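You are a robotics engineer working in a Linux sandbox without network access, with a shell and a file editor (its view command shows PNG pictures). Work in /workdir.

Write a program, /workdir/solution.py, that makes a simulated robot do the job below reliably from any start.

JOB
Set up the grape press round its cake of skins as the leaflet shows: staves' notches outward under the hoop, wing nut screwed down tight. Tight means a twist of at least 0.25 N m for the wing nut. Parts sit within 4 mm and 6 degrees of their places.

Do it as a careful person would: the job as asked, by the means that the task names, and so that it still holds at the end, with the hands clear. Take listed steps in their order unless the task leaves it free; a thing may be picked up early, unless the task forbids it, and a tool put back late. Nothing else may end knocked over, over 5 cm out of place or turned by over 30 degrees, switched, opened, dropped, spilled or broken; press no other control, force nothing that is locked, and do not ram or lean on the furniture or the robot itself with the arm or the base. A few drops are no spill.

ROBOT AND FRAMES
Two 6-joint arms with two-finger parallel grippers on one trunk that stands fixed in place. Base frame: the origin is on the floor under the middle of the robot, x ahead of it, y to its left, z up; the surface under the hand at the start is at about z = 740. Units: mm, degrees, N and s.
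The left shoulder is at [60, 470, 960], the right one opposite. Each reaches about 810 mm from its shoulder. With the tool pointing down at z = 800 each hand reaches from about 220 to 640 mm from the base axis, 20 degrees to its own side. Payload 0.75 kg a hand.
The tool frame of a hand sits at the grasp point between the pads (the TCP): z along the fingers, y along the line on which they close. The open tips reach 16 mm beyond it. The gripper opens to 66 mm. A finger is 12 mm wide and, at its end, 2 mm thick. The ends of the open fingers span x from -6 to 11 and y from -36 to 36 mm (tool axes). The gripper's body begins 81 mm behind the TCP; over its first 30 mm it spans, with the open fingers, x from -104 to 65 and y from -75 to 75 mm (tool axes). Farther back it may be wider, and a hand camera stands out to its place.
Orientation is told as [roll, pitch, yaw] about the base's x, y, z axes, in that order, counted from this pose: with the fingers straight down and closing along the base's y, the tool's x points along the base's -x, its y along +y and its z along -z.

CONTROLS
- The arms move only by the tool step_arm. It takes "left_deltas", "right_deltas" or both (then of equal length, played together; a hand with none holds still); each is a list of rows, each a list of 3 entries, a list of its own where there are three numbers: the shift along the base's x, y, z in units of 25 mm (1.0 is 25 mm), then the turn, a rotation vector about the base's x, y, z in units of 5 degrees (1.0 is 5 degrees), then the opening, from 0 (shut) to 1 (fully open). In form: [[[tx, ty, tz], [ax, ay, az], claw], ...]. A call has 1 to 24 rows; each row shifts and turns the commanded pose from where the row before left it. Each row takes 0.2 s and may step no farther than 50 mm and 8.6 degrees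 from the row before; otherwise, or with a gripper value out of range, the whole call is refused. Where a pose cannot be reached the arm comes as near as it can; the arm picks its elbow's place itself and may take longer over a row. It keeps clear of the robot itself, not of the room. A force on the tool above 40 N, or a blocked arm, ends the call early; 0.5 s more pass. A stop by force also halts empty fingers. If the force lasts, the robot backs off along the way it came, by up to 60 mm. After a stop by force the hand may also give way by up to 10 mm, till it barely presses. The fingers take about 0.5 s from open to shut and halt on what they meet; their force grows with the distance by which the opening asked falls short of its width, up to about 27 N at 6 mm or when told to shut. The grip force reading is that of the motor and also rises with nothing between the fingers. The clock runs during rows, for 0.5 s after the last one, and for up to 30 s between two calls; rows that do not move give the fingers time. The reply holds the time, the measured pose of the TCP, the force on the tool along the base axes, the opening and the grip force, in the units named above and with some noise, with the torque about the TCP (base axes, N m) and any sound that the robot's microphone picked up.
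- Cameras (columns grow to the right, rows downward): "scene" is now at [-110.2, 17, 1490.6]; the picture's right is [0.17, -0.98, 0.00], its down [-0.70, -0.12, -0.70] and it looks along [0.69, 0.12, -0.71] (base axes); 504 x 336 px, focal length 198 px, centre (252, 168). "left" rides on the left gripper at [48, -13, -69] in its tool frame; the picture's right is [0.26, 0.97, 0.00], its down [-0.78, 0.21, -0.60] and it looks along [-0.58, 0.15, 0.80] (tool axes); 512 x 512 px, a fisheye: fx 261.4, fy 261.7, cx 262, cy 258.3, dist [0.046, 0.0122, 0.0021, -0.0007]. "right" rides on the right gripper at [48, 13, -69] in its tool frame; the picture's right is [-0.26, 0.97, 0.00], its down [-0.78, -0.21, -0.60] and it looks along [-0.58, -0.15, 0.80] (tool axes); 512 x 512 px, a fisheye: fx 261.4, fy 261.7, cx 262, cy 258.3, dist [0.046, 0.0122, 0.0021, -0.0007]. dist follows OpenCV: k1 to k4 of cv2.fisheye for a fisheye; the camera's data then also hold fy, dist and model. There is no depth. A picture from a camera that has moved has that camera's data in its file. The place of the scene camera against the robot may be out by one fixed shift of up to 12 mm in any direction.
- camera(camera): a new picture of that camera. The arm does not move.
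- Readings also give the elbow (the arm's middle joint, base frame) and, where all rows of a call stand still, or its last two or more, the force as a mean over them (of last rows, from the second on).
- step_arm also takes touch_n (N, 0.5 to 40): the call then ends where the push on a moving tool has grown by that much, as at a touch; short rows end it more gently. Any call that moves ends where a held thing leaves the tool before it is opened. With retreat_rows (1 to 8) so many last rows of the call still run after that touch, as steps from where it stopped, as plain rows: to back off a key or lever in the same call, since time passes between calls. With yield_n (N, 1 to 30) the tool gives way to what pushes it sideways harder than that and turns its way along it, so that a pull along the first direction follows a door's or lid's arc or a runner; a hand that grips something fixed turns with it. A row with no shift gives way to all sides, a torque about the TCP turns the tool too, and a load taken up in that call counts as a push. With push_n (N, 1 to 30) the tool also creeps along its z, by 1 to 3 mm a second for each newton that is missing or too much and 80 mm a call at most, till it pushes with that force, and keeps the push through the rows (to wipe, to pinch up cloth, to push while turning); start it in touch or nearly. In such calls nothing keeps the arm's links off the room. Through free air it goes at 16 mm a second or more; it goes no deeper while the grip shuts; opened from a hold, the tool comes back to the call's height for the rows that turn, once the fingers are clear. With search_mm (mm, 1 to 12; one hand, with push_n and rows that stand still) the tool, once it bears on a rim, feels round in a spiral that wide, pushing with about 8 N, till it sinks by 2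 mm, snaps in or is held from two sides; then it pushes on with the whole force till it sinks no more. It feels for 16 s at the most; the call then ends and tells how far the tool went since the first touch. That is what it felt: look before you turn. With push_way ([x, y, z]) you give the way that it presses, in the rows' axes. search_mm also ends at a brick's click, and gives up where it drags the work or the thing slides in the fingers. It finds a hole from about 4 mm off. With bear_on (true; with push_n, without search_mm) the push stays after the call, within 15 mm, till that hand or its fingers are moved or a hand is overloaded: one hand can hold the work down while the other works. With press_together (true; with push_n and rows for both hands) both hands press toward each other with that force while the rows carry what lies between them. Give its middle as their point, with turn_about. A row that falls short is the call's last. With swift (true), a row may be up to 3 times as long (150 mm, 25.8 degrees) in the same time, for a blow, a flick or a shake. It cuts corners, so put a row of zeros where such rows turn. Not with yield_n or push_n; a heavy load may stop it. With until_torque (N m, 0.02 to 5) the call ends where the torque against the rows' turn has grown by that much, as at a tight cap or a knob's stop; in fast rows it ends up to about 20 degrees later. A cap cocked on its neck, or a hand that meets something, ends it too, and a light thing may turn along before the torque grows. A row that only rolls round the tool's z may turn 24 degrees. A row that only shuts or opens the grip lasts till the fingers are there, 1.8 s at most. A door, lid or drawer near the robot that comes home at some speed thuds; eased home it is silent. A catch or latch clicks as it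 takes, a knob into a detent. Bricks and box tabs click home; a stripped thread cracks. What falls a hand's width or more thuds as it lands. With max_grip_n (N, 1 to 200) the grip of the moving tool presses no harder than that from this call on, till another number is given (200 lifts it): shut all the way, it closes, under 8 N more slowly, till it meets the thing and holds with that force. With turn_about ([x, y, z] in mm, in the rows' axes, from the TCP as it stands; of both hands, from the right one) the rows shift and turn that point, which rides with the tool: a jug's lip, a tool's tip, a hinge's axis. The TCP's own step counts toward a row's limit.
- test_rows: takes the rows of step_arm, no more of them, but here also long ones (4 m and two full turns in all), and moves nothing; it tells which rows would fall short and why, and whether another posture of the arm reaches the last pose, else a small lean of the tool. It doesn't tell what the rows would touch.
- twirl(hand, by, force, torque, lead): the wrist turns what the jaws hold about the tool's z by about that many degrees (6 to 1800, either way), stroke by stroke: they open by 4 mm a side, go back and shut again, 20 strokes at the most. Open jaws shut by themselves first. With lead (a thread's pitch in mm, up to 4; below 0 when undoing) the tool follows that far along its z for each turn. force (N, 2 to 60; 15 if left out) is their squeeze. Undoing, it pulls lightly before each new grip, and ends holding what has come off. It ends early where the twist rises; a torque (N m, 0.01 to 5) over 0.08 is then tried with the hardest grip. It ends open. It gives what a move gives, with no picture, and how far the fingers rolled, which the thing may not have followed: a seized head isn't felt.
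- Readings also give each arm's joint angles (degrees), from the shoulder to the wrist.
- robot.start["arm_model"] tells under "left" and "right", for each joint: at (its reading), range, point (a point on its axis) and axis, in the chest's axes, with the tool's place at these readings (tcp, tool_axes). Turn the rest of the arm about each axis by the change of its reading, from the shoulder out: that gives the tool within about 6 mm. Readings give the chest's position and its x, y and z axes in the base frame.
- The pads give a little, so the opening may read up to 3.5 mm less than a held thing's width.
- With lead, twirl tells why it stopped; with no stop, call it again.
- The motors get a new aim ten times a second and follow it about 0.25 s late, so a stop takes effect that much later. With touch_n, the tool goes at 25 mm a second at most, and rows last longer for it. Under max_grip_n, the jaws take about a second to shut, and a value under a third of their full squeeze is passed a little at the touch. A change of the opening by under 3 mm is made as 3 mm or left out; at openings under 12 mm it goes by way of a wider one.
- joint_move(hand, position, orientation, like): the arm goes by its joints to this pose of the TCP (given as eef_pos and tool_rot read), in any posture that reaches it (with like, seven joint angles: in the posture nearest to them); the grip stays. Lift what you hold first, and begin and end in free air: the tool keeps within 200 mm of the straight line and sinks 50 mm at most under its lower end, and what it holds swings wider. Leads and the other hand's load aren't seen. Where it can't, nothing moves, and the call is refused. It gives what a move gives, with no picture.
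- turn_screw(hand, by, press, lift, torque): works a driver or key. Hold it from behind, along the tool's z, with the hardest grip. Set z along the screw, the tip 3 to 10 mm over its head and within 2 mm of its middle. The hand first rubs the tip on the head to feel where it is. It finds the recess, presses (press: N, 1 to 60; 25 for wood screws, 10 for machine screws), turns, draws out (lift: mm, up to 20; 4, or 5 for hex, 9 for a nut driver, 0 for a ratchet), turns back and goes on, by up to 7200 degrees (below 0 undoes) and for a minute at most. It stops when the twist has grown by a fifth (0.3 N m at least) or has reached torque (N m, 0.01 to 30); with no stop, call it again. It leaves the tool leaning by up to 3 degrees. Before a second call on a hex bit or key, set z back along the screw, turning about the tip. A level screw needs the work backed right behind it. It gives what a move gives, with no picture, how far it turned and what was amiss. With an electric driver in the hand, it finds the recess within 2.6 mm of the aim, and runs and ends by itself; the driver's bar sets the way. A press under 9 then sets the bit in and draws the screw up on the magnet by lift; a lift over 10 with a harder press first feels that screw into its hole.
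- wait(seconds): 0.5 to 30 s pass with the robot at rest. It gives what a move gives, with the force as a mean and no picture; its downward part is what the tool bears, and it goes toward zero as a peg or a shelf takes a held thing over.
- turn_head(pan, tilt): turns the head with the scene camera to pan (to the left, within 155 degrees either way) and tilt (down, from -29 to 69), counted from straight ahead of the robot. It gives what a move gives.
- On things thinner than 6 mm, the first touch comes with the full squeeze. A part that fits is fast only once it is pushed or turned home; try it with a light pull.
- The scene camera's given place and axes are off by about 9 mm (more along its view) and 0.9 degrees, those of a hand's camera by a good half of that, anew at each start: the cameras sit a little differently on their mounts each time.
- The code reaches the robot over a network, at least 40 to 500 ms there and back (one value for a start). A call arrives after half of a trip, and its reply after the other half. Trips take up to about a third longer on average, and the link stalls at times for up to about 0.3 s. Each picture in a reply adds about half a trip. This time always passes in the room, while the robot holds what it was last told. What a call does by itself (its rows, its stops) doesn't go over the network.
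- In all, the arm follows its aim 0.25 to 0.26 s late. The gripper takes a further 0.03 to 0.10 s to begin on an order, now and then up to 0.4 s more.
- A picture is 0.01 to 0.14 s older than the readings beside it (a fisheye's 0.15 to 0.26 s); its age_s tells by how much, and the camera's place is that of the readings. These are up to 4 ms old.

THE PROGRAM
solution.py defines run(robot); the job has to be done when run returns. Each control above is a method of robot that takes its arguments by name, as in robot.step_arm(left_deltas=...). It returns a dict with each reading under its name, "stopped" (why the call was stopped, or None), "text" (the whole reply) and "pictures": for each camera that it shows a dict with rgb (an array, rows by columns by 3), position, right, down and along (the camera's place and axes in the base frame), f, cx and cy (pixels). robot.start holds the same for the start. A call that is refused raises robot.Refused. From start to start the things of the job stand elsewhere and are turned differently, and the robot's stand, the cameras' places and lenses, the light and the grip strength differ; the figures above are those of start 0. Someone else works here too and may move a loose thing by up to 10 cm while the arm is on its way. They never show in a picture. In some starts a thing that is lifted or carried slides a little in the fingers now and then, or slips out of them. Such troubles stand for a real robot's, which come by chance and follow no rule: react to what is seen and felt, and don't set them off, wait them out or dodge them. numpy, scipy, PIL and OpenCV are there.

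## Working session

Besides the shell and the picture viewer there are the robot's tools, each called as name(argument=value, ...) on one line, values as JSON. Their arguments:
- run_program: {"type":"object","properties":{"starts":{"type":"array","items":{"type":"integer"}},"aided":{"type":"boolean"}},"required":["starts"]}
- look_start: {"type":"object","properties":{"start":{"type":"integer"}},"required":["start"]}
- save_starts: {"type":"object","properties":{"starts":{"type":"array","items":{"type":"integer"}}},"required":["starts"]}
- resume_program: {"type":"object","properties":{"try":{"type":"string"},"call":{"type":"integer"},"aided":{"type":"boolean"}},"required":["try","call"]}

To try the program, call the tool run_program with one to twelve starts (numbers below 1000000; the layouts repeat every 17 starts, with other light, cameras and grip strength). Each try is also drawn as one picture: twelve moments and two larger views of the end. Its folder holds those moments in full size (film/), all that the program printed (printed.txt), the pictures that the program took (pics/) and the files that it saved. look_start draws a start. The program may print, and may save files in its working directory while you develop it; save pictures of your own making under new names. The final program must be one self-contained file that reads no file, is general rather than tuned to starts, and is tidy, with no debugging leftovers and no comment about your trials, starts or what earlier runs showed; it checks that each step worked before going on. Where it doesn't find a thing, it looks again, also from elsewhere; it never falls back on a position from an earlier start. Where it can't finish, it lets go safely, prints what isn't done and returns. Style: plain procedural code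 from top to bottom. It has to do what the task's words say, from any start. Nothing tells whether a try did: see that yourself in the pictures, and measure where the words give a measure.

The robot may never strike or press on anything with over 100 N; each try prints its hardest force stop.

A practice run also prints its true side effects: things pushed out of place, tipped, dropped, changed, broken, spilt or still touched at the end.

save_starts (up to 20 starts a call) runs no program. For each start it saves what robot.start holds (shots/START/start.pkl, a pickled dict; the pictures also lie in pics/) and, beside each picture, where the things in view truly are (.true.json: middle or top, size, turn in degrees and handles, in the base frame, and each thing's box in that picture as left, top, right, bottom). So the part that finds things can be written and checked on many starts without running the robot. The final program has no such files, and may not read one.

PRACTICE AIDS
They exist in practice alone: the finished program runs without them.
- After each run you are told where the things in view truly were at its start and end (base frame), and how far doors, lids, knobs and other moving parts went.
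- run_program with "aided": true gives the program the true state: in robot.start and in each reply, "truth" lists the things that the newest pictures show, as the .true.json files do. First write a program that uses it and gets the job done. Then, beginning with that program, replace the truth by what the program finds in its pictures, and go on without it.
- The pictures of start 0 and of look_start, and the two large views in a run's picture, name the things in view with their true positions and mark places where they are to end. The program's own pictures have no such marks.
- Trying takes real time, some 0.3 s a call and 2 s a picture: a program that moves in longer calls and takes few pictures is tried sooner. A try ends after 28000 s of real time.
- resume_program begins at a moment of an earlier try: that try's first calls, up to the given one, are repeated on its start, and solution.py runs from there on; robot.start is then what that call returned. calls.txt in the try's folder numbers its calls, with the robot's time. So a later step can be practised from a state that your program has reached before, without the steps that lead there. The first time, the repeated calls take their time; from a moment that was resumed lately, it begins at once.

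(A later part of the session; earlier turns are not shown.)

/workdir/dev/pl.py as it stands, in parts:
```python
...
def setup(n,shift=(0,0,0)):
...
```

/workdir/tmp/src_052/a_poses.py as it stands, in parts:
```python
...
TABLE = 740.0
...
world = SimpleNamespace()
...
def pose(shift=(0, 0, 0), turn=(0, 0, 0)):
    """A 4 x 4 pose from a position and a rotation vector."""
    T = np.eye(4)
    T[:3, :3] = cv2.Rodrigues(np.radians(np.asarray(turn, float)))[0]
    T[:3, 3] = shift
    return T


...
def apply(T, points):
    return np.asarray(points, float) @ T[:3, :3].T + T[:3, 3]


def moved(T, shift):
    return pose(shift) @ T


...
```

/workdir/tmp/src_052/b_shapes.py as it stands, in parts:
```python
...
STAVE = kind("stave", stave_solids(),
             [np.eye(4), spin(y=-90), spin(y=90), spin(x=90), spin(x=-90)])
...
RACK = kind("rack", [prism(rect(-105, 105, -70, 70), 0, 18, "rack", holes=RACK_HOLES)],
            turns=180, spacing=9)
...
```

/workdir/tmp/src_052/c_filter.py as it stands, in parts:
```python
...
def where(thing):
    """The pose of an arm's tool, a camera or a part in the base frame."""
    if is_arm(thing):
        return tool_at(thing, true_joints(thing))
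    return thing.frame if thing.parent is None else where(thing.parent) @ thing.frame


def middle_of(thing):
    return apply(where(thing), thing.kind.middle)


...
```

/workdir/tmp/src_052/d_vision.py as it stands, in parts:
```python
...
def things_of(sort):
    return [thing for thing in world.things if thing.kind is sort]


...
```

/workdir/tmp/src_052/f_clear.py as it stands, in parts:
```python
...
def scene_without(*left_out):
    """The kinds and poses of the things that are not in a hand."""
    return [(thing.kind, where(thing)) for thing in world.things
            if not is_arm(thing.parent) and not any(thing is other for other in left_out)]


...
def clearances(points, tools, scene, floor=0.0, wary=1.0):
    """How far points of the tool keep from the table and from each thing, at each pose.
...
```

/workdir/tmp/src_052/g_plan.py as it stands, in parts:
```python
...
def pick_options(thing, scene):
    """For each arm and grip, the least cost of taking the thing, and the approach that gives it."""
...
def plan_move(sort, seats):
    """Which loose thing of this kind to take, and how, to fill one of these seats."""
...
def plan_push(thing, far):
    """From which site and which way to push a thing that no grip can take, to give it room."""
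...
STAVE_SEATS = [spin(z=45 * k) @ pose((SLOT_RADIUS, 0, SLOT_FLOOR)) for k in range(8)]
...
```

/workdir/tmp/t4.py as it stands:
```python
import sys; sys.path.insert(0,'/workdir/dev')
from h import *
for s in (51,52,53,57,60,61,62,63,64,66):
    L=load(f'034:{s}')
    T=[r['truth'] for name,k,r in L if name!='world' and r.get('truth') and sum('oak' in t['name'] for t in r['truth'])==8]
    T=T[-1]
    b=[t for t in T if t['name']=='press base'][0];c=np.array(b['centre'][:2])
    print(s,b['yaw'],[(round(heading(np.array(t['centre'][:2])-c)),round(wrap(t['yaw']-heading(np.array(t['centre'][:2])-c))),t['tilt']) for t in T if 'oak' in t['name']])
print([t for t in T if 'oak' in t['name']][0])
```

```bash
cd /workdir; for f in dev/pl.py dev/tumble.py dev/drop.py dev/ed.py dev/build.py dev/res.py dev/res.json; do echo "=== $f"; cat $f; done; nproc
```

```text
=== dev/pl.py
from h import *
L0=load('012_start17')[0][2]
def setup(n,shift=(0,0,0)):
    truth,edge,B,found=pickle.load(open(f'tmp/lay{n}.pkl','rb'));begin(SimpleNamespace(start=L0));world.table_edge=edge
    for t in truth:
        k=NAMES.get(t['name'])
        if k is BASE: world.base.frame=pose((*t['centre'][:2],TABLE),(0,0,wrap(t['yaw'],90)));continue
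        if k is None or k is RACK: continue
        R=spin(z=t['yaw'])@(spin(y=-90) if t['centre'][2]<750 and k is STAVE else np.eye(4))
        T=pose(t['centre'])@R@pose(-k.middle);T[2,3]=round(T[2,3]) if k is STAVE else TABLE
        world.things.append(new_thing(k,T))
    for name,T in found:
        if name in ('leaflet','rack','jug'): world.things.append(new_thing(KINDS[name],T))
    world.base.frame=moved(world.base.frame,shift)
def desc(g): return f"{g.width:.0f}/{np.degrees(np.arccos(-g.tool[2,2])):.0f}"
def fill(sort,seats):
    world.bad_spots=[]
    out=''
    for _ in range(5):
        p=plan_move(sort,seats)
        if p is None:
            a=seat_costs(sort,seats,sort.grips).min()
            return out+('NOSEAT' if a==np.inf else 'NOPICK')
        out+=f"{p.arm.side[0]}{desc(p.grip)}"+(f"t{p.way.swing}:{p.way.tip}:{p.way.play}" if p.way.cost else '')
        if p.spot is None:
            c=seat_costs(sort,seats,[p.grip])[:,p.side,0];p.thing.frame,p.thing.parent=seats[c.argmin()],world.base
            return out+f"={p.cost:.0f}"
        p.thing.frame=p.spot;out+='>'
    return out+'LOOP'
if __name__=='__main__':
  for n in map(int,sys.argv[1:]):
    setup(n);t0=time.time()
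    o=[f"{k}:"+fill(STAVE,[STAVE_SEATS[k]]) for k in (0,1,7,2,6,3,5,4)]
    o+=['|',fill(HOOP,all_turns(HOOP_SEAT,180))]+['|']+[fill(BOARD,[s]) for s in BOARD_SEATS]+['|']+[fill(BLOCK,all_turns(s,180)) for s in BLOCK_SEATS]+['|',fill(PLATE,all_turns(PLATE_SEAT,20)),fill(NUT,all_turns(NUT_SEAT,20))]
    print(n,where(world.base)[:2,3],' '.join(o),f"{time.time()-t0:.0f}s",flush=True)
=== dev/tumble.py
def true_of(sort): return [(t['centre'],t['yaw'],t['tilt']) for t in world.robot.truth or [] if NAMES.get(t['name']) is sort]
def tumble(sort,tilt,axis=(0,1,0)):
    """dev: takes an upright thing and lets it go tilted, just over the table"""
    th=min([t for t in loose_parts(sort)],key=lambda t:pick_options(t,scene_without(t))[0].min());scene=scene_without(th)
    before,ways=pick_options(th,scene);before+=[0 if g.fits else np.inf for g in sort.grips]
    R=pose(turn=tilt*np.array(axis,float));best=(np.inf,)
    first=np.flatnonzero(np.isfinite(before).any(0));G=[sort.grips[i] for i in first]
    for h in (3,15,30,50,80,120):
        rest=raised(R,-apply(R,sort.cloud)[:,2].min())
        spots=[raised(s,h) for s in resting_spots(sort,rest,scene)]
        spots=[s for s in spots if min(norm(middle_of(o)[:2]-s[:2,3]) for o in world.things if o is not th)>100] or spots
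        hope=[(before[:,first]+grip_strain(s,G,20)+np.where(height_of(hand_points(60),s@np.array([g.tool for g in G]))>12,0,np.inf)).min() for s in spots]
        for i in np.argsort(hope)[:15]:
            c=before[:,first]+grip_costs(spots[i],G,scene,20,20)
            if c.min()<best[0]: best=(c.min(),spots[i],*cheapest(c))
        if best[0]<np.inf: break
    say('tumble',sort.name,h,best[0])
    if best[0]==np.inf: return
    _,spot,side,g=best;plan=as_plan(th,ways,side,first[g],0);arm=plan.arm
    if not pick(plan): return 'no pick'
    goal=spot@inv(th.frame)
    travel(arm,raised(goal,20));settle(arm,goal,3)
    set_opening(arm,OPEN);set_opening(arm,OPEN);put(th,where(th),None,[2]*6);forget(th);arm.held=None;glide(arm,where(arm)@pose((0,0,-30)));rise(arm,60);park(arm)
    return true_of(sort)
def rescue(sort):
    dead=0
    for _ in range(8):
        complete_stock(sort)
        bad=[t for t in loose_parts(sort) if where(t)[2,2]<.9]
        say('state',[(middle_of(t),where(t)[2,:3].round(2)) for t in loose_parts(sort)],true_of(sort))
        if not bad and sort not in missing_kinds(): return True
        stop=None
        if bad:
            th=bad[0];before,ways=pick_options(th,scene_without(th));before+=th.failures*world.dice.uniform(0,4,before.shape)
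            stop=plan_stopover(th,sort.grips,before,np.array([[0 if g.fits else np.inf for g in sort.grips]]*2))
        if not stop: dead+=1;say('no plan',np.isfinite(before).sum() if bad else None);try_afresh(sort,dead);continue
        plan=as_plan(th,ways,stop.side,stop.grip,stop.cost,stop.spot);say('plan',plan.arm.side,plan.grip.width,apply(plan.grip.tool,PAD),vars(plan.way),round(stop.cost,1),stop.spot[2,:3].round(2))
        if not pick(plan): th.failures+=1
        say(true_of(sort))
        for _ in range(3):
            check_grip(plan.arm)
            if plan.arm.held:
                stop=stopover_for(plan.arm);say('stop',stop and stop.spot[2,:3].round(2))
                if stop: set_down(plan.arm,stop.spot)
=== dev/drop.py
# practice only: lets parts go in the middle of a carry, to exercise the recovery
_send,_travel=send,travel
chance=np.random.default_rng(int(os.getcwd().split('start')[-1])) if (os:=__import__('os')) else 0
dropping=[False,0]
def travel(arm,goal):
    dropping[0]=arm.held is not None and dropping[1]<4 and chance.random()<(.13 if arm.held.kind is STAVE else .22)
    try: return _travel(arm,goal)
    finally: dropping[0]=False
def send(arm,rows,**o):
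    if not dropping[0]: return _send(arm,rows,**o)
    dropping[0]=False;dropping[1]+=1;k=max(1,int(len(rows)*chance.random()**1.5))
    say('DROP',arm.held.kind.name,k,len(rows),'from',middle_of(arm.held))
    wide=(arm.grip.width+14)/OPEN;still=[[0,0,0],[0,0,0]]
    for r in rows[k:][::-1]: arm.command=pose(arm.command[:3,3]-25*np.array(r[0]))@pose(turn=-5*np.array(r[1]))@pose(-arm.command[:3,3])@arm.command
    _send(arm,rows[:k-1]+[rows[k-1][:2]+[wide]]+[still+[wide]]*3+[still+[0]]*5);say('  dropped at',middle_of(arm.held))
    arm.way,arm.adrift=np.zeros(6),True;arm.command=tool_at(arm,arm.read-trailing(arm,arm.read))
    return 'the thing left the tool'
=== dev/ed.py
def sub(f,a,b):
    f='/workdir/src/'+[x for x in __import__('os').listdir('/workdir/src') if x.startswith(f)][0]
    s=open(f).read(); assert s.count(a)==1,(f,s.count(a),a); open(f,'w').write(s.replace(a,b))
def redo(f,name,new):
    """replaces the function of this name"""
    import re
    f='/workdir/src/'+[x for x in __import__('os').listdir('/workdir/src') if x.startswith(f)][0]
    s=open(f).read(); m=re.search(r'^def '+name+r'\(.*?(?=\n\n\n|\n\Z)',s,re.S|re.M); assert m,name
    open(f,'w').write(s[:m.start()]+new.strip('\n')+s[m.end():] if new else s[:m.start()].rstrip('\n')+s[m.end():])
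=== dev/build.py
"""python3 dev/build.py [extra.py ...]: joins src/*.py (+ dev extras) into solution.py"""
import glob,sys
def source(extras=()):
    s=''.join(open(f).read() for f in sorted(glob.glob('/workdir/src/*.py'))+list(extras))
    return s if extras else ''.join(l for l in s.splitlines(True) if not l.rstrip().endswith('#DEV'))
if __name__=='__main__':
    head="import os; os.environ['OPENBLAS_NUM_THREADS']='1'\n" if sys.argv[1:] else ''
    open('/workdir/solution.py','w').write(head+source(sys.argv[1:]))
=== dev/res.py
import os,json
def run(robot):
    ck,steps=json.load(open('/workdir/dev/res.json'))[os.getcwd().split('start')[-1]]
    t0=time.time();so=sys.stdout;sys.stdout=open('out.txt','w')
    try:
        resume(robot,ck)
        for s in steps: say(s,eval(s))
    except Exception: traceback.print_exc(file=sys.stdout)
    say(true_press());say('real',round(time.time()-t0));sys.stdout=so
    print(''.join(open('out.txt').readlines()[-3:])[-400:])
=== dev/res.json
{"112":["049_start112/ck_510.pkl",["pinch(max([s for s in seated(STAVE) if abs(s.seat[1,3])>55],key=lean_of)) is not None","straighten_staves()","is_seated(seated(HOOP)[0],seated(HOOP)[0].seat)","fit_boards()"]],
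 "106":["049_start106/ck_board0.pkl",["fit_boards()"]]}
2
```

```bash
cd /workdir; cat src/a_poses.py src/b_shapes.py src/f_clear.py
```

```text
"""Sets up the grape press: staves, hoop, boards, blocks, plate and wing nut.

The hand cameras find the parts by fitting their shapes to the pictures. One
Kalman filter keeps the parts' places together with the errors of the arms'
joints and of the cameras' mounts. Units are mm, degrees and N.
"""
import itertools
from types import SimpleNamespace

import cv2
import numpy as np
from numpy.linalg import inv, norm, solve
from scipy.spatial.transform import Rotation

TABLE = 740.0
TABLE_AREA = (170, 950, -720, 720)
UP = np.array([0.0, 0.0, 1.0])
world = SimpleNamespace()


# ------------------------------------------------------------------ poses

def pose(shift=(0, 0, 0), turn=(0, 0, 0)):
    """A 4 x 4 pose from a position and a rotation vector."""
    T = np.eye(4)
    T[:3, :3] = cv2.Rodrigues(np.radians(np.asarray(turn, float)))[0]
    T[:3, 3] = shift
    return T


def spin(x=0.0, y=0.0, z=0.0):
    return pose(turn=(x, y, z))


def nudge(twist):
    return pose(twist[:3], twist[3:])


def gap(T):
    """The position and rotation vector of a pose: the inverse of nudge."""
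    w = np.array([T[2, 1] - T[1, 2], T[0, 2] - T[2, 0], T[1, 0] - T[0, 1]]) / 2
    if norm(w) < 1e-3 and np.trace(T[:3, :3]) > 0:
        return np.r_[T[:3, 3], np.degrees(w)]
    return np.r_[T[:3, 3], np.degrees(cv2.Rodrigues(T[:3, :3])[0].ravel())]


def apply(T, points):
    return np.asarray(points, float) @ T[:3, :3].T + T[:3, 3]


def moved(T, shift):
    return pose(shift) @ T


def raised(T, height):
    return moved(T, height * UP)


def heading(v):
    return np.degrees(np.arctan2(v[1], v[0]))


def wrap(angle, period=360):
    return (angle + period / 2) % period - period / 2


def between(A, B, share):
    """The pose that lies this share of the straight way from A to B."""
    return A @ nudge(share * gap(inv(A) @ B))


def pointing(place, azimuth, lean=0.0, roll=0.0):
    """A tool pose whose fingers lean from straight down toward the azimuth."""
    return pose(place, (0, 0, azimuth)) @ spin(y=-lean) @ spin(z=roll) @ spin(y=180)


# ------------------------------------------------------------------ shapes

ON_EDGE = spin(x=90)
SLOT_RADIUS, SLOT_FLOOR, SLOT_TOP = 61.2, 26.0, 41.3
CAKE_TOP, SPINDLE_TOP = 99.8, 201.0


def polygon(apothem, sides):
    a = (np.arange(sides) + 0.5) * 2 * np.pi / sides
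    return apothem / np.cos(np.pi / sides) * np.c_[np.cos(a), np.sin(a)]


def circle(radius, sides=32):
    return polygon(radius * (1 + np.cos(np.pi / sides)) / 2, sides)


def rect(x0, x1, y0, y1):
    y0, y1 = sorted((y0, y1))
    return np.array([[x0, y0], [x1, y0], [x1, y1], [x0, y1]], float)


def prism(bottom, z0, z1, stuff="", top=None, holes=(), frame=np.eye(4)):
    """A convex solid between two outlines, with its planes and its edges."""
    top = bottom if top is None else top
    low = apply(frame, np.c_[bottom, np.full(len(bottom), z0)])
    high = apply(frame, np.c_[top, np.full(len(top), z1)])
    low2, high2 = np.roll(low, -1, 0), np.roll(high, -1, 0)
    side = np.cross(low2 - low, high - low)
    side /= norm(side, axis=1)[:, None]
    up = np.tile(frame[:3, 2], (len(low), 1))
    normals = np.vstack([side, up[0], -up[0]])
    edges = [np.stack([low, low2, side, -up], 1), np.stack([high, high2, side, up], 1),
             np.stack([low, high, side, np.roll(side, 1, 0)], 1)]
    corners = np.vstack([low, high])
    middle = corners.mean(0)
    return SimpleNamespace(
        normals=normals, offsets=(normals * np.vstack([low, high[0], low[0]])).sum(1),
        edges=np.vstack(edges + [hole.edges for hole in holes]), stuff=stuff, holes=holes,
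        corners=corners, middle=middle, radius=norm(corners - middle, axis=1).max())


def placed(solid, T):
    """A copy of the solid, standing at the pose T."""
    normals, edges = solid.normals @ T[:3, :3].T, solid.edges @ T[:3, :3].T
    edges[:, :2] += T[:3, 3]
    return SimpleNamespace(
        normals=normals, offsets=solid.offsets + normals @ T[:3, 3], edges=edges,
        stuff=solid.stuff, holes=[placed(hole, T) for hole in solid.holes],
        middle=apply(T, solid.middle), radius=solid.radius)


def outside(solid, points):
    """How far the points lie outside the solid, its holes left aside."""
    return (points @ solid.normals.T - solid.offsets).max(-1)


def skin(solid, spacing):
    """Points spread over the surface of a solid."""
    low, high = np.split(solid.corners, 2)
    layers = np.linspace(0, 1, int(norm(high - low, axis=1).max() / spacing) + 2)
    rings = [low + share * (high - low) for share in layers]
    for cap in (low, high):
        middle = cap.mean(0)
        count = int(norm(cap - middle, axis=1).max() / spacing) + 1
        rings += [middle + share * (cap - middle) for share in np.arange(count) / count]
    points = np.vstack([np.linspace(a, b, int(norm(b - a) / spacing * 1.5) + 2)
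                        for ring in rings for a, b in zip(ring, np.roll(ring, -1, 0))])
    for hole in solid.holes:
        points = points[outside(hole, points) > 0.01]
    return points[np.unique(np.round(points / spacing), axis=0, return_index=True)[1]]


def kind(name, solids, rests=(np.eye(4),), slopes=(), turns=360, spacing=5.0):
    """A kind of thing. Rests are the ways it lies, slopes are tilts from which it settles
    upright, and turns is its period in yaw."""
    cloud = np.vstack([skin(solid, spacing) for solid in solids])
    corners, middle = np.vstack([s.corners for s in solids]), (cloud.min(0) + cloud.max(0)) / 2
    rests, slopes = ([raised(R, -apply(R, corners)[:, 2].min()) for R in each]
                     for each in (rests, slopes))
    return SimpleNamespace(
        name=name, solids=solids, stuff=solids[0].stuff, rests=rests, slopes=slopes, turns=turns,
        cloud=cloud, marks=cloud[::2], middle=middle, radius=norm(cloud - middle, axis=1).max(),
        short=0, grips=[])


def base_solids():
    basin = prism(circle(91.5, 48), SLOT_FLOOR, 39.5, top=circle(98.7, 48))
    slots = [prism(rect(55, 68, -19.2, 19.2), SLOT_FLOOR, SLOT_TOP, frame=spin(z=45 * k))
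             for k in range(8)]
    return [prism(circle(95.8, 48), 14.6, 39.5, "red", top=circle(102.3, 48), holes=[basin]),
            prism(polygon(72.3, 8), SLOT_FLOOR, SLOT_TOP, "iron", holes=slots),
            prism(circle(50.6), SLOT_TOP, CAKE_TOP, "cake"),
            prism(circle(7.5, 16), CAKE_TOP, 196.5, "steel"),
            prism(circle(7.5, 16), 196.5, SPINDLE_TOP, "steel", top=circle(6, 16))]


def stave_solids():
    neck = [[-6.09, 79], [1.09, 79], [1.09, 94], [-2.6, 102], [-6.09, 102]]
    return [prism(rect(-6.09, 6.09, -19, 19), 0, 79, "oak"),
            prism(neck, -19, 19, "oak", frame=ON_EDGE)]


def hoop_solids():
    ring = prism(polygon(67.4, 8), 0, 18, "iron", holes=[prism(polygon(62.6, 8), 0, 18)])
    return [ring] + [prism(rect(67.4, 90.5, -6.7, 6.7), 1, 17, "iron", frame=spin(z=a))
                     for a in (0, 180)]


def board_solids():
    arc = np.linspace(-1, 1, 17) * np.arccos(0.9 / 52.5)
    notch = prism(rect(0.9, 9.3, -9.3, 9.3), 0, 13)
    return [prism(52.5 * np.c_[np.cos(arc), np.sin(arc)], 0, 13, "pine", holes=[notch]),
            prism(rect(19, 33, -40, 40), 13, 35.5, "pine"),
            prism(rect(19, 33, 35.7, 40), 35.5, 41, "pine"),
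            prism(rect(19, 33, -35.7, -40), 35.5, 41, "pine")]


def plate_solids():
    bore = [prism(circle(8.2, 16), 0, 20)]
    return [prism(circle(34), 0, 6, "red", holes=bore),
            prism(circle(17, 24), 6, 20, "red", holes=bore)]


def nut_solids():
    boss = prism(circle(16.1, 24), 0, 19.5, "brass", holes=[prism(circle(8, 16), 0, 19.5)])
    wing = [[14, 2], [30, 12], [30, 34], [20, 34], [14, 18.6]]
    return [boss] + [prism(wing, -4.1, 4.1, "brass", frame=spin(z=a) @ ON_EDGE) for a in (0, 180)]


def fingertips(width):
    """The front wedges of both fingers, in the tool frame."""
    w = width / 2
    return [prism(rect(-16.7, 16.4, s * (w + 3.9), s * (w + 19.1)), -25, 16.7, "finger",
                  top=rect(-1.9, 7.9, s * (w - 0.2), s * (w + 1.5))) for s in (1, -1)]


def finger_roots(width):
    w = width / 2
    return [solid for s in (1, -1) for solid in (
        prism(rect(-28, 30, s * (w + 5), s * (w + 25)), -46, -25, "root",
              top=rect(-17.5, 21, s * (w + 3.5), s * (w + 20))),
        prism(rect(-28, 30, s * (w + 5), s * (w + 25)), -80, -46, "root"))]


HAND_BODY = [prism(rect(-27, 30, -75, 75), -102, -78), prism(rect(-104, -25, -24, 24), -135, -81),
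             prism(rect(28, 65, -25, 25), -90, -63), prism(rect(-32, 32, -32, 32), -235, -100)]

BASE = kind("press base", base_solids(), turns=45, spacing=6)
BASE.rests, BASE.marks = [np.eye(4)], BASE.cloud[norm(BASE.cloud[:, :2], axis=1) > 80]
STAVE = kind("stave", stave_solids(),
             [np.eye(4), spin(y=-90), spin(y=90), spin(x=90), spin(x=-90)])
HOOP = kind("hoop", hoop_solids(), turns=180)
BOARD = kind("half board", board_solids(), [spin(y=tilt) for tilt in (0, 125, -123, 180)],
             [spin(y=38), spin(y=-38)])
BLOCK = kind("block", [prism(rect(-49.8, 49.8, -11.75, 11.75), 0.3, 23.8, "dark")], turns=180)
BLOCK.rests = [np.eye(4)]
PLATE = kind("pressure plate", plate_solids(), [np.eye(4), spin(y=180)], [spin(y=38)], turns=15)
ON_A_WING = [spin(x=tilt) @ spin(z=roll) for tilt in (90, -90) for roll in (24, -24)]
NUT = kind("wing nut", nut_solids(), [np.eye(4), spin(y=180)] + ON_A_WING,
           [spin(x=35), spin(x=-35)], turns=180, spacing=4)
RACK_SLOTS = [pose((x, y, 5)) for x in (-78, -26, 26, 78) for y in (-37.5, 37.5)]
RACK_HOLES = [prism(rect(-6.5, 6.5, -19.5, 19.5), 0, 13, frame=slot) for slot in RACK_SLOTS]
RACK = kind("rack", [prism(rect(-105, 105, -70, 70), 0, 18, "rack", holes=RACK_HOLES)],
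            turns=180, spacing=9)
LEAFLET = kind("leaflet", [prism(rect(0, 2, -211, 211), 0, 305, "paper", frame=spin(y=29))],
               spacing=10)
JUG = kind("jug", [prism(circle(47), 0, 183, "blue")], turns=15, spacing=10)
PLATFORM = kind("platform", [prism(rect(-200, 162, -700, 700), 700, 835)], spacing=200)
BUILT = kind("built press", [prism(circle(70, 16), 40, 128), prism(circle(55, 16), 128, 165),
                             prism(rect(-7, 7, -91, 91), 106, 124)], spacing=20)
ORDER = [STAVE, HOOP, BOARD, BLOCK, PLATE, NUT]
STOCK = [(LEAFLET, 1), (RACK, 1), (JUG, 1), (HOOP, 1), (PLATE, 1), (NUT, 1),
         (BOARD, 2), (STAVE, 8), (BLOCK, 2)]


# ------------------------------------------------------------------ keeping clear

FAR, AMPLE, OVERHEAD = 30.0, 12.0, 135.0
FINGER_POINTS = np.vstack([skin(fingertips(0)[0], 5)] + [skin(s, 10) for s in finger_roots(0)[:2]])
BODY_POINTS = np.vstack([skin(solid, 16) for solid in HAND_BODY])
BODY_CORNERS = np.vstack([solid.corners for solid in HAND_BODY])


def hand_points(opening):
    finger = FINGER_POINTS + [0, opening / 2, 0]
    return np.vstack([finger, finger * [1, -1, 1], BODY_POINTS])


def scene_without(*left_out):
    """The kinds and poses of the things that are not in a hand."""
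    return [(thing.kind, where(thing)) for thing in world.things
            if not is_arm(thing.parent) and not any(thing is other for other in left_out)]


def distance_to(sort, points):
    """How far points lie outside a thing. The hoop's and the basin's hollows count as room."""
    distance = np.full(len(points), FAR)
    for solid in sort.solids:
        apart = outside(solid, points)
        if sort in (HOOP, BASE) and solid is sort.solids[0]:
            inside = solid.holes[0].offsets - points @ solid.holes[0].normals.T
            floor = inside[:, -1] if sort is BASE else FAR
            apart = np.maximum(apart, np.minimum(inside[:, :-2].min(1), floor))
        distance = np.minimum(distance, apart)
    return distance


def clearances(points, tools, scene, floor=0.0, wary=1.0):
    """How far points of the tool keep from the table and from each thing, at each pose.

    Points far behind the fingertips need more room, and so do all if wary is over 1.
    The table counts as lower by the floor.
    """
    swept = points @ tools[:, :3, :3].transpose(0, 2, 1) + tools[:, None, :3, 3]
    worth = 1 / np.clip(1 + (10 - points[:, 2]) / 50, wary, 2.5)
    low, high = swept.min(1), swept.max(1)
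    above = ((swept[..., 2] - TABLE) * worth).min(1)
    rooms = np.full((len(scene) + 2, len(tools)), AMPLE)
    rooms[-1] = np.minimum(above + floor * (above > 0.5), AMPLE)
    for room, (sort, T) in zip(rooms, scene + [(PLATFORM, np.eye(4))]):
        cloud = apply(T, sort.cloud)
        a, b = cloud.min(0) - FAR, cloud.max(0) + FAR
        rows = np.flatnonzero(((high > a) & (low < b)).all(1) & (above > -5))
        i, j = np.nonzero(((swept[rows] > a) & (swept[rows] < b)).all(2))
        apart = distance_to(sort, apply(inv(T), swept[rows[i], j]))
        np.minimum.at(room, rows[i], apart * worth[j])
    return rooms


def clearance(points, tools, scene, floor=0.0):
    return clearances(points, tools, scene, floor).min(0)


def height_of(points, tools):
    """How high over the table the lowest of these points is at each pose."""
    return (tools[:, 2, :3] @ points.T).min(1) + tools[:, 2, 3] - TABLE


def forearm_clear(arm, tools):
    """Whether the forearm keeps off the spindle at these tool poses."""
    swivel, lift = np.moveaxis(np.radians(joints_for(arm, tools) * arm.signs)[..., :2], -1, 0)
    lift = lift + np.arctan2(UPPER_ARM[0], UPPER_ARM[2])
    elbow = norm(UPPER_ARM) * np.stack(
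        [np.sin(lift) * np.cos(swivel), np.sin(lift) * np.sin(swivel), np.cos(lift)], -1)
    along = wrist_of(arm, tools) - elbow
    top = apply(where(world.base), (0, 0, SPINDLE_TOP)) - arm.shoulder - elbow
    share = np.clip((top * along).sum(-1, keepdims=True) / FOREARM ** 2, 0, 1)
    return norm(top - share * along, axis=-1) > 55


def strain(arm, tools):
    """A cost that grows toward the limits of the arm and is endless beyond them."""
    q = joints_for(arm, tools) - arm.offsets
    spare = np.minimum(q - JOINT_LOW, JOINT_HIGH - q)
    reach = norm(wrist_of(arm, tools), axis=-1)
    corners = BODY_CORNERS @ tools[..., :3, :3].swapaxes(-1, -2) + tools[..., None, :3, 3]
    room = outside(PLATFORM.solids[0], corners).min(-1)
    cost = (2 * np.square(np.maximum(1 - spare / 25, 0)).sum(-1)
            + np.maximum(reach / 60 - 8.7, 0) ** 2 + np.maximum(4 - room / 10, 0) ** 2)
    possible = (spare.min(-1) > 3) & (reach < REACH - 5) & forearm_clear(arm, tools)
    return np.where(possible, cost, np.inf)


def carried_points(arm):
    """Points of the hand and of its load; for an iron load, also where it may sag to."""
    points = [hand_points(arm.width)]
    if arm.held is not None:
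        for sag in (0, 15) if arm.held.kind in (HOOP, PLATE) else (0,):
            sagged = inv(where(arm)) @ raised(where(arm.held), -sag)
            points.append(apply(sagged, arm.held.kind.marks))
    return np.vstack(points)


def joint_steps(corners, pace=4.0):
    """Joint angles from corner to corner, slower at both ends."""
    corners = np.array(corners)
    run = np.r_[0, np.cumsum(np.abs(np.diff(corners, axis=0) * [2, 2, 1.5, 1, 1, 0.6]).max(1))]
    share = np.linspace(0, 1, int(run[-1] / pace / 1.3) + 3)[1:]
    share -= 0.6 * np.sin(2 * np.pi * share) / (2 * np.pi)
    return np.transpose([np.interp(share * run[-1], run, column) for column in corners.T])


def detour(arm, T):
    """Joint angles for some pose above T and nearer to the shoulder."""
    while True:
        inward = (arm.shoulder - T[:3, 3]) * [1, 1, 0] * world.dice.uniform(0, 0.55) ** 2
        shift = inward + world.dice.normal(0, 25, 3) + world.dice.uniform(30, 190) * UP
        via = moved(T, shift) @ pose(turn=world.dice.normal(0, 8, 3))
        if reachable(arm, via) or world.dice.random() < 0.02:
            return np.clip(joints_for(arm, via), JOINT_LOW + arm.offsets, JOINT_HIGH + arm.offsets)


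def ways_to(arm, goal):
    """Many ways to a pose, the shortest first: a cost for the length, joint angles, tool poses."""
    here, start, end = where(arm), true_joints(arm), joints_for(arm, goal)
    corners, ways = [[start, end]], []
    for _ in range(30):
        first, last = detour(arm, here), detour(arm, goal)
        corners += [[start, first, end], [start, last, end], [start, first, last, end]]
    for steps in map(joint_steps, corners):
        tools = np.array([tool_at(arm, q) for q in steps])
        length = norm(np.diff(tools[:, :3, 3], axis=0), axis=1).sum()
        ways.append((len(steps) / 20 + length / 300, steps, tools))
    return sorted(ways, key=lambda way: way[0])


def route(arm, goal):
    """A short way that keeps clear of everything and, if it can, well clear and above it."""
    points, scene, ends = carried_points(arm), scene_without(), np.array([where(arm), goal])
    heights, best, least, tried = height_of(points, ends), None, np.inf, 0
    at_ends = {wary: clearances(points, ends, scene, wary=wary) for wary in (1, 2.5)}

    def lack(tools, away, wary):
        given = np.minimum(at_ends[wary], np.maximum(at_ends[wary].min(0), 3))[:, None]
        needed = np.minimum((given - 1 + norm(away, axis=2) / 10).min(2), AMPLE)
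        return np.maximum(needed - clearances(points, tools, scene, wary=wary), 0).max(1)

    for cost, steps, tools in ways_to(arm, goal):
        away = tools[:, None, :3, 3] - ends[:, :3, 3]
        high = np.minimum((heights - 15 + norm(away[..., :2], axis=2)).min(1), OVERHEAD)
        cost += max((high - height_of(points, tools)).max(), 0) / 25
        if cost < least - tried / 8 and forearm_clear(arm, tools).all():
            worst = lack(tools, away, 1).max()
            if worst < 3:
                cost, tried = cost + worst + lack(tools, away, 2.5).sum() / 2, tried + 1
                if cost < least:
                    best, least = steps, cost
    return best


def travel(arm, goal):
    """Takes the arm to a pose by a clear way, and tells whether it got there."""
    steps = route(arm, goal) if reachable(arm, goal) else None
    return steps is not None and not follow(arm, steps)


def park(arm):
    spot = pointing((250, np.sign(arm.shoulder[1]) * 440, 1090), 0)
    return norm((where(arm) - spot)[:3, 3]) < 40 or travel(arm, spot)
```

```bash
cd /workdir; cat dev/h.py; cat dev/t4.py | head -40; cat dev/sh.py; ls runs/052_start125/pics | wc -l; ls runs/052_start125/pics | tail -60 | tr '\n' ' '; tail -5 runs/052_start125/calls.txt | cut -c1-200
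```

```text
"""offline harness: from h import *; sol = the solution's namespace"""
import os; os.environ['OPENBLAS_NUM_THREADS']='1'
import sys,pickle,time,glob; sys.path.insert(0,'/workdir/dev')
import build
open(f'/workdir/tmp/sol{os.getpid()}','w').write(build.source(['/workdir/dev/rec.py']));os.replace(f'/workdir/tmp/sol{os.getpid()}','/workdir/tmp/sol.py');sys.path.insert(0,'/workdir/tmp')
from sol import *
import sol
cv2.setNumThreads(1)
def load(run):
    run=run.replace(":","_start")
    out=[]
    with open(sorted(glob.glob(f'/workdir/runs/{run}*/log.pkl'))[0],'rb') as f:
        while 1:
            try: out.append(pickle.load(f))
            except EOFError: return out
def drawn(pic,things=None,size=512,box=None):
    im=(255*(pic.smooth[:,:,::-1]/255.)**0.65).astype('u1')
    c,h=(np.array([256,256.]),256) if box is None else box
    s=size/(2*h);M=np.array([[s,0,size/2-s*c[0]],[0,s,size/2-s*c[1]]]);im=cv2.warpAffine(im,M,(size,size),flags=cv2.INTER_CUBIC if s>1 else cv2.INTER_AREA)
    for t in world.things if things is None else things:
        T=where(t);r=outline(pic,t.kind.solids,inv(where(pic.camera))@T,occluders(pic,t.kind,T,[t]),4 if s<2 else 2.5)
        for u in r.uv@M[:,:2].T+M[:,2]: cv2.circle(im,(int(round(u[0])),int(round(u[1]))),0 if s<3 else 1,(0,255,0),-1)
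    return im[::-1,::-1].copy()
def sheet(ims,c,name='/workdir/tmp/a.png'):
    ims=list(ims)
    while len(ims)%c: ims.append(ims[0]*0)
    cv2.imwrite(name,np.vstack([np.hstack(ims[i:i+c]) for i in range(0,len(ims),c)]))
def pictures(run,after=True):
    """yields (call number, pic) with the world as it was just after (or before) that picture was used"""
    L=load(run)
    for i,(name,k,r) in enumerate(L):
        if name=='camera' and L[i-1][0]=='world':
            n=L[i-1][1]['n']+1;b=L[i+1][2] if after and i+1<len(L) and L[i+1][2] else L[i-1][2]
            def get(b=b,r=r,k=k,pre=L[i-1][2]):
                load_world(pre);reads=[(a.read,a.width) for a in world.arms];load_world(b)
                for a,(rd,w) in zip(world.arms,reads): a.read,a.width=rd,w
                arm=world.arms[k['camera']=='right'];world.robot=SimpleNamespace(camera=lambda camera:r,truth=r.get('truth'),n=n,last=r)
                keep=sol.fade_play
                if b is not pre: sol.fade_play=lambda arm:None
                pic=take_picture(arm);sol.fade_play=keep;return pic
            yield n,get
from chk import check
check(117,(420,-31,-93),[(424,30,817,87),(375,-72,817,-138),(461,-77,817,-48),(380,15,817,132),(417,-92,817,-93),(360,-27,817,177),(481,-35,817,-3)],(420,-31,855,87),[(422,-4,860,87),(418,-58,860,-92)],[(400,-31,888,87),(441,-32,888,87)],(421,-32,910),(420,-31,937))
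check(118,(420,103,-90),[(420,42,817,-90),(378,146,817,135),(359,104,817,180),(463,59,817,-45),(421,164,817,90),(377,60,817,-135)],(421,102,855,-91),[(421,75,860,-90),(420,131,860,89)],[(399,101,888,89),(441,103,888,-90)],(420,103,910),(420,103,937))
check(119,(420,0,-103),[(406,-60,817,-103),(360,13,817,167),(452,-52,817,-58),(388,51,817,122),(434,59,817,77),(368,-33,817,-148)],(420,0,855,-103),[(425,25,860,77),(415,-27,860,-102)],[(400,4,888,76),(440,-5,888,77)],(420,0,910),(420,0,937))
check(120,(451,-46,-89),[(493,-2,817,46),(494,-89,817,-45),(407,-3,817,135),(450,15,817,90),(408,-90,817,-135),(451,-107,817,-90),(390,-46,817,-180)],(451,-46,855,90),[(451,-72,860,-89),(450,-19,860,91)],[(473,-45,888,91),(431,-45,888,-89)],(451,-46,910),(451,-46,937))
check(121,(368,-8,-94),[(363,-69,817,-94),(307,-4,817,176),(328,38,817,131),(372,52,817,86),(428,-13,817,-4),(321,-49,817,-139),(407,-55,817,-49)],(368,-8,855,86),[(365,-36,860,-93),(369,21,860,85)],[(388,-11,888,85),(348,-7,888,-94)],(367,-8,910),(368,-8,937))
check(122,(474,-18,-93),[(477,43,817,87),(471,-79,817,-93),(433,27,817,132),(429,-60,817,-138),(413,-16,817,177)],(474,-18,855,87),[(472,-44,860,-92),(477,9,860,87)],[(453,-19,888,87),(495,-18,888,-92)],(474,-18,910),(474,-18,937))
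check(123,(500,-39,79),[(534,-89,817,-55),(511,21,817,80),(489,-99,817,-101),(465,11,817,124),(449,-73,817,-145),(439,-28,817,170)],(499,-38,855,-100),[(496,-66,860,-100),(504,-14,860,79)],[(520,-43,888,79),(480,-34,888,-102)],(500,-38,910),(500,-39,937))
check(124,(522,55,180),[(566,97,817,44),(461,55,817,-180),(479,12,817,-135),(522,-6,817,-91),(523,116,817,90),(479,98,817,135)],(523,55,855,-90),[(523,26,860,-90),(522,81,860,89)],[(543,55,888,90),(502,54,888,90)],(523,54,910),(522,55,937))
check(126,(499,-86,3),[(438,-89,817,-177),(502,-147,817,-87),(453,-45,817,138),(458,-132,817,-132),(496,-25,817,93)],(498,-86,855,-87),[(499,-113,860,-86),(496,-57,860,93)],[(478,-88,888,-88),(520,-83,888,92)],(499,-86,910),(499,-86,937))
check(127,(415,-10,-3),[(419,51,817,87),(354,-6,817,177),(412,-71,817,-93),(370,-51,817,-138),(460,30,817,42),(375,36,817,132),(456,-55,817,-48)],(415,-10,855,-91),[(414,-36,860,-93),(416,16,860,87)],[(438,-11,888,-92),(395,-9,888,88)],(414,-10,910),(415,-10,937))
check(129,(482,47,-170),[(422,37,817,-171),(472,107,817,99),(432,82,817,144),(447,-3,817,-126),(492,-13,817,-80)],(482,46,855,99),[(486,20,860,-80),(479,72,860,100)],[(503,52,888,100),(462,44,888,-80)],(481,47,910),(482,47,937))
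"""sh.py rundir cols size n,n,...: raw pictures of a run"""
import sys,glob,cv2,numpy as np
d,c,z=sys.argv[1],int(sys.argv[2]),int(sys.argv[3]);ims=[]
for n in sys.argv[4].split(','):
    im=cv2.imread(glob.glob(f'/workdir/runs/{d}/pics/{int(n):03d}_*.png')[0]);im=(255*(im/255.)**.65).astype('u1')[::-1,::-1]
    im=cv2.resize(im,(z,z),interpolation=cv2.INTER_AREA);cv2.putText(im,n,(3,14),0,.5,(255,255,0));ims.append(im)
while len(ims)%c: ims.append(ims[0]*0)
cv2.imwrite('/workdir/tmp/a.png',np.vstack([np.hstack(ims[i:i+c]) for i in range(0,len(ims),c)]))
322
520_right.json 520_right.png 522_right.json 522_right.png 524_right.json 524_right.png 531_right.json 531_right.png 534_right.json 534_right.png 538_right.json 538_right.png 544_left.json 544_left.png 547_left.json 547_left.png 564_left.json 564_left.png 567_left.json 567_left.png 574_right.json 574_right.png 578_right.json 578_right.png 581_right.json 581_right.png 584_right.json 584_right.png 587_right.json 587_right.png 590_right.json 590_right.png 593_right.json 593_right.png 598_right.json 598_right.png 601_right.json 601_right.png 605_right.json 605_right.png 608_right.json 608_right.png 614_left.json 614_left.png 616_left.json 616_left.png 633_left.json 633_left.png 636_left.json 636_left.png 641_left.json 641_left.png 654_left.json 654_left.png 657_left.json 657_left.png 659_left.json 659_left.png 673_left.json 673_left.png 621 1656.1 s step_arm
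622 1657.8 s step_arm
623 1658.1 s camera
624 1666.5 s step_arm
625 1668.7 s step_arm
```

View /workdir/runs/052_start125/film.png

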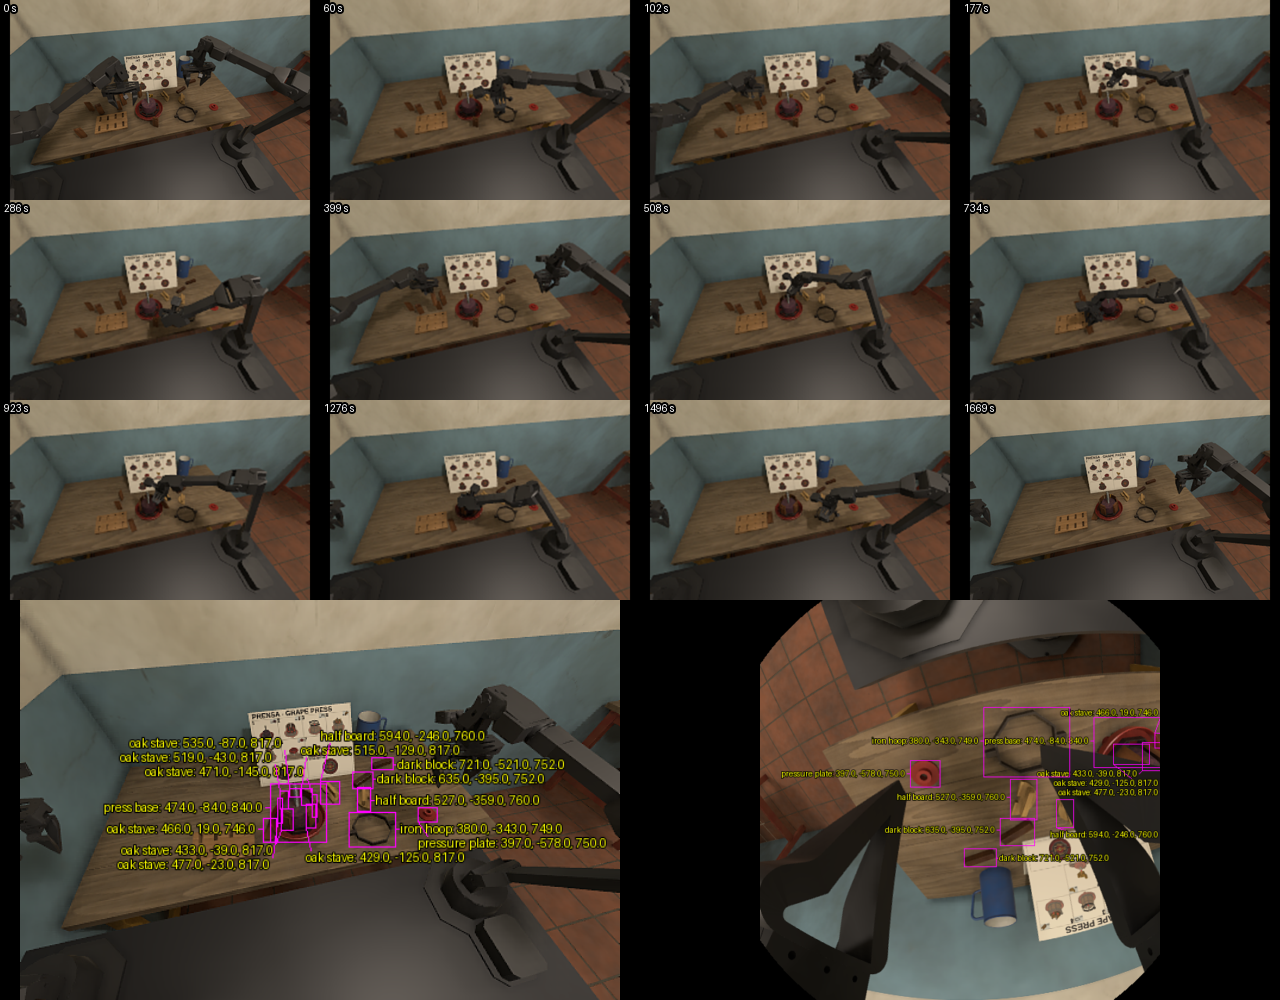

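```bash
cd /workdir; cat > dev/ps.py <<'EOF'
"""ps.py seed count: lying staves near the press / rack; how many ideal pushes free them"""
from pl import *
def case(seed):
    rng=np.random.default_rng(seed);setup(seed%17)
    st=things_of(STAVE);order=sorted(STAVE_SEATS,key=lambda s:-(where(world.base)@s)[0,3])
    for t,s in zip(st[:-1],order): t.frame,t.parent,t.seat=s,world.base,s
    th=st[-1];scene=scene_without(th);rack=things_of(RACK)
    while 1:
        c=where(rack[0] if rack and rng.random()<.3 else world.base)[:2,3]+rng.uniform(-190,190,2)
        rest=STAVE.rests[rng.integers(1,3)]
        T=pose((*c,TABLE),(0,0,rng.uniform(0,360)))@moved(rest,-apply(rest,STAVE.middle)*[1,1,0])
        room=clearances(STAVE.cloud,T[None],scene)[:-1].min()
        if c[0]>world.table_edge+30 and 0<room<11.9 and norm(c-where(world.base)[:2,3])>95: break
    th.frame=T;return th,order[-1]
def stuck(th): return pick_options(th,scene_without(th))[0].min()==np.inf
if __name__=='__main__':
    for seed in range(int(sys.argv[1]),int(sys.argv[2])):
        th,seat=case(seed);t0=time.time();b=where(world.base)[:2,3]
        print(seed,'base',b.round(),'at',(middle_of(th)[:2]-b).round(),'r',norm(middle_of(th)[:2]-b).round(),'stuck' if stuck(th) else 'ok',round(time.time()-t0,1),flush=True)
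EOF
cd dev; sed -i "s#f'tmp/lay#f'/workdir/tmp/lay#" pl.py; (timeout 500 python3 ps.py 0 60 > ../tmp/p1.txt 2>&1 & timeout 500 python3 ps.py 60 120 > ../tmp/p2.txt 2>&1; wait); cat ../tmp/p1.txt ../tmp/p2.txt | grep -c ok;  cat ../tmp/p1.txt ../tmp/p2.txt | grep -v ' ok '
```

```text
75
0 base [419.   3.] at [41. 87.] r 96.0 stuck 0.7
1 base [451. -44.] at [125. -35.] r 129.0 stuck 0.5
5 base [522.  55.] at [117.   6.] r 117.0 stuck 0.3
6 base [474. -84.] at [99. 15.] r 100.0 stuck 0.5
7 base [499. -86.] at [151. 105.] r 184.0 stuck 0.3
9 base [535.  10.] at [108. -70.] r 129.0 stuck 0.4
14 base [508. -42.] at [100.  82.] r 129.0 stuck 0.3
19 base [367.  -8.] at [107.  15.] r 108.0 stuck 0.4
26 base [535.  10.] at [  51. -126.] r 136.0 stuck 0.4
30 base [ 474. -107.] at [ -66. -148.] r 162.0 stuck 0.6
33 base [420. 103.] at [97. 16.] r 99.0 stuck 0.4
36 base [367.  -8.] at [-23.  92.] r 95.0 stuck 0.7
45 base [435. -90.] at [ 11. 100.] r 101.0 stuck 0.5
46 base [461. -22.] at [145.  -0.] r 145.0 stuck 0.5
47 base [ 474. -107.] at [ 96. -13.] r 97.0 stuck 0.3
52 base [451. -44.] at [150. -10.] r 151.0 stuck 0.4
54 base [474. -27.] at [106.  86.] r 137.0 stuck 0.4
61 base [483.  46.] at [103.  65.] r 122.0 stuck 0.7
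62 base [435. -90.] at [ 94. 107.] r 142.0 stuck 0.6
63 base [461. -22.] at [ -5. 112.] r 113.0 stuck 0.5
65 base [508. -42.] at [136.  49.] r 144.0 stuck 0.4
69 base [451. -44.] at [109.  78.] r 134.0 stuck 0.4
74 base [474. -84.] at [164.  52.] r 172.0 stuck 0.3
76 base [415.  -8.] at [184.  69.] r 197.0 stuck 0.3
77 base [535.  10.] at [ 19. -97.] r 99.0 stuck 0.5
78 base [483.  46.] at [-96.  15.] r 98.0 stuck 0.7
80 base [461. -22.] at [  28. -126.] r 129.0 stuck 0.5
82 base [508. -42.] at [ 135. -107.] r 172.0 stuck 0.4
85 base [419.   3.] at [-102.   62.] r 120.0 stuck 0.5
87 base [367.  -8.] at [ 162. -189.] r 249.0 stuck 0.4
88 base [474. -27.] at [-71. -67.] r 98.0 stuck 0.6
89 base [500. -39.] at [103.  88.] r 135.0 stuck 0.4
91 base [474. -84.] at [114.  56.] r 127.0 stuck 0.4
92 base [499. -86.] at [ 69. -66.] r 96.0 stuck 0.4
95 base [483.  46.] at [122.  22.] r 124.0 stuck 0.3
97 base [461. -22.] at [ 168. -126.] r 210.0 stuck 0.3
100 base [421. -38.] at [-34.  96.] r 102.0 stuck 0.5
102 base [419.   3.] at [149.  25.] r 151.0 stuck 0.3
104 base [367.  -8.] at [ 89. -33.] r 95.0 stuck 0.3
106 base [500. -39.] at [-11. 111.] r 111.0 stuck 0.4
109 base [499. -86.] at [130.  95.] r 161.0 stuck 0.3
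111 base [535.  10.] at [-49. 130.] r 139.0 stuck 0.6
113 base [435. -90.] at [  -1. -125.] r 125.0 stuck 0.5
115 base [ 474. -107.] at [-89.  53.] r 104.0 stuck 0.5
118 base [420. 103.] at [166. -85.] r 187.0 stuck 0.4
```

```bash
cd /workdir; cat ../workdir/tmp/p1.txt tmp/p2.txt | grep stuck | cut -d' ' -f1 | tr '\n' ' ' > tmp/stuck.txt; cat > dev/ps2.py <<'EOF'
from ps import *
for seed in map(int,sys.argv[1:]):
    th,seat=case(seed);t0=time.time();b=where(world.base)[:2,3];o=f'{seed} {(middle_of(th)[:2]-b).round()}';res='STUCK'
    for k in range(5):
        try: p=plan_push(th,45);far=45
        except TypeError: p=plan_push(th);far=p and p.far
        if not p: res='NOPUSH';break
        th.frame=th.frame@pose(far*p.way);o+=f' -> {(middle_of(th)[:2]-b).round()} c{p.cost:.0f}'
        if not stuck(th):
            q=plan_move(STAVE,[seat]);res=f'free{k+1} plan {q and round(q.cost)}';break
    print(o,res,f'{time.time()-t0:.0f}s',flush=True)
EOF
cd dev; S=($(cat ../tmp/stuck.txt)); (timeout 560 python3 ps2.py ${S[@]:0:23} > ../tmp/q1.txt 2>&1 & timeout 560 python3 ps2.py ${S[@]:23} > ../tmp/q2.txt 2>&1; wait); cat ../tmp/q1.txt ../tmp/q2.txt
```

```text
0 [41. 87.] -> [ 5. 59.] c50 NOPUSH 38s
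1 [125. -35.] -> [159.  -5.] c42 NOPUSH 10s
5 [117.   6.] NOPUSH 1s
6 [99. 15.] NOPUSH 4s
7 [151. 105.] NOPUSH 0s
9 [108. -70.] NOPUSH 1s
14 [100.  82.] -> [137.  57.] c46 NOPUSH 3s
19 [107.  15.] NOPUSH 12s
26 [  51. -126.] -> [  93. -111.] c41 -> [136. -96.] c48 NOPUSH 8s
30 [ -66. -148.] -> [-102. -122.] c7 free1 plan 12 16s
33 [97. 16.] NOPUSH 11s
36 [-23.  92.] NOPUSH 11s
45 [ 11. 100.] -> [53. 86.] c48 -> [13. 66.] c52 NOPUSH 33s
46 [145.  -0.] NOPUSH 2s
47 [ 96. -13.] NOPUSH 4s
52 [150. -10.] NOPUSH 3s
54 [106.  86.] -> [131.  48.] c49 NOPUSH 7s
61 [103.  65.] NOPUSH 4s
62 [ 94. 107.] -> [139. 108.] c42 -> [141.  63.] c38 NOPUSH 15s
63 [ -5. 112.] -> [-48.  99.] c9 free1 plan 13 22s
65 [136.  49.] NOPUSH 1s
69 [109.  78.] -> [134.  41.] c40 -> [144.  -3.] c40 NOPUSH 19s
74 [164.  52.] NOPUSH 0s
76 [184.  69.] -> [171.  26.] c39 -> [143.  -9.] c56 NOPUSH 8s
77 [ 19. -97.] -> [ 64. -96.] c50 NOPUSH 10s
78 [-96.  15.] -> [-87.  59.] c18 free1 plan 27 35s
80 [  28. -126.] -> [ -17. -126.] c43 -> [ -59. -108.] c40 free2 plan None 29s
82 [ 135. -107.] -> [143. -63.] c45 NOPUSH 3s
85 [-102.   62.] -> [-99. 107.] c16 free1 plan 26 36s
87 [ 162. -189.] NOPUSH 0s
88 [-71. -67.] -> [-30. -49.] c48 NOPUSH 40s
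89 [103.  88.] -> [80. 49.] c51 NOPUSH 8s
91 [114.  56.] NOPUSH 2s
92 [ 69. -66.] NOPUSH 12s
95 [122.  22.] NOPUSH 2s
97 [ 168. -126.] -> [160. -82.] c40 -> [152. -37.] c41 -> [144.   7.] c42 NOPUSH 11s
100 [-34.  96.] -> [-78.  90.] c39 free1 plan 49 29s
102 [149.  25.] -> [164. -18.] c42 NOPUSH 9s
104 [ 89. -33.] NOPUSH 16s
106 [-11. 111.] -> [ 34. 118.] c39 free1 plan 50 21s
109 [130.  95.] NOPUSH 0s
111 [-49. 130.] -> [-93. 121.] c14 free1 plan 20 17s
113 [  -1. -125.] -> [ -41. -104.] c17 free1 plan 32 32s
115 [-89.  53.] -> [-74.  95.] c10 free1 plan 13 33s
118 [166. -85.] -> [204. -60.] c47 NOPUSH 3s
```

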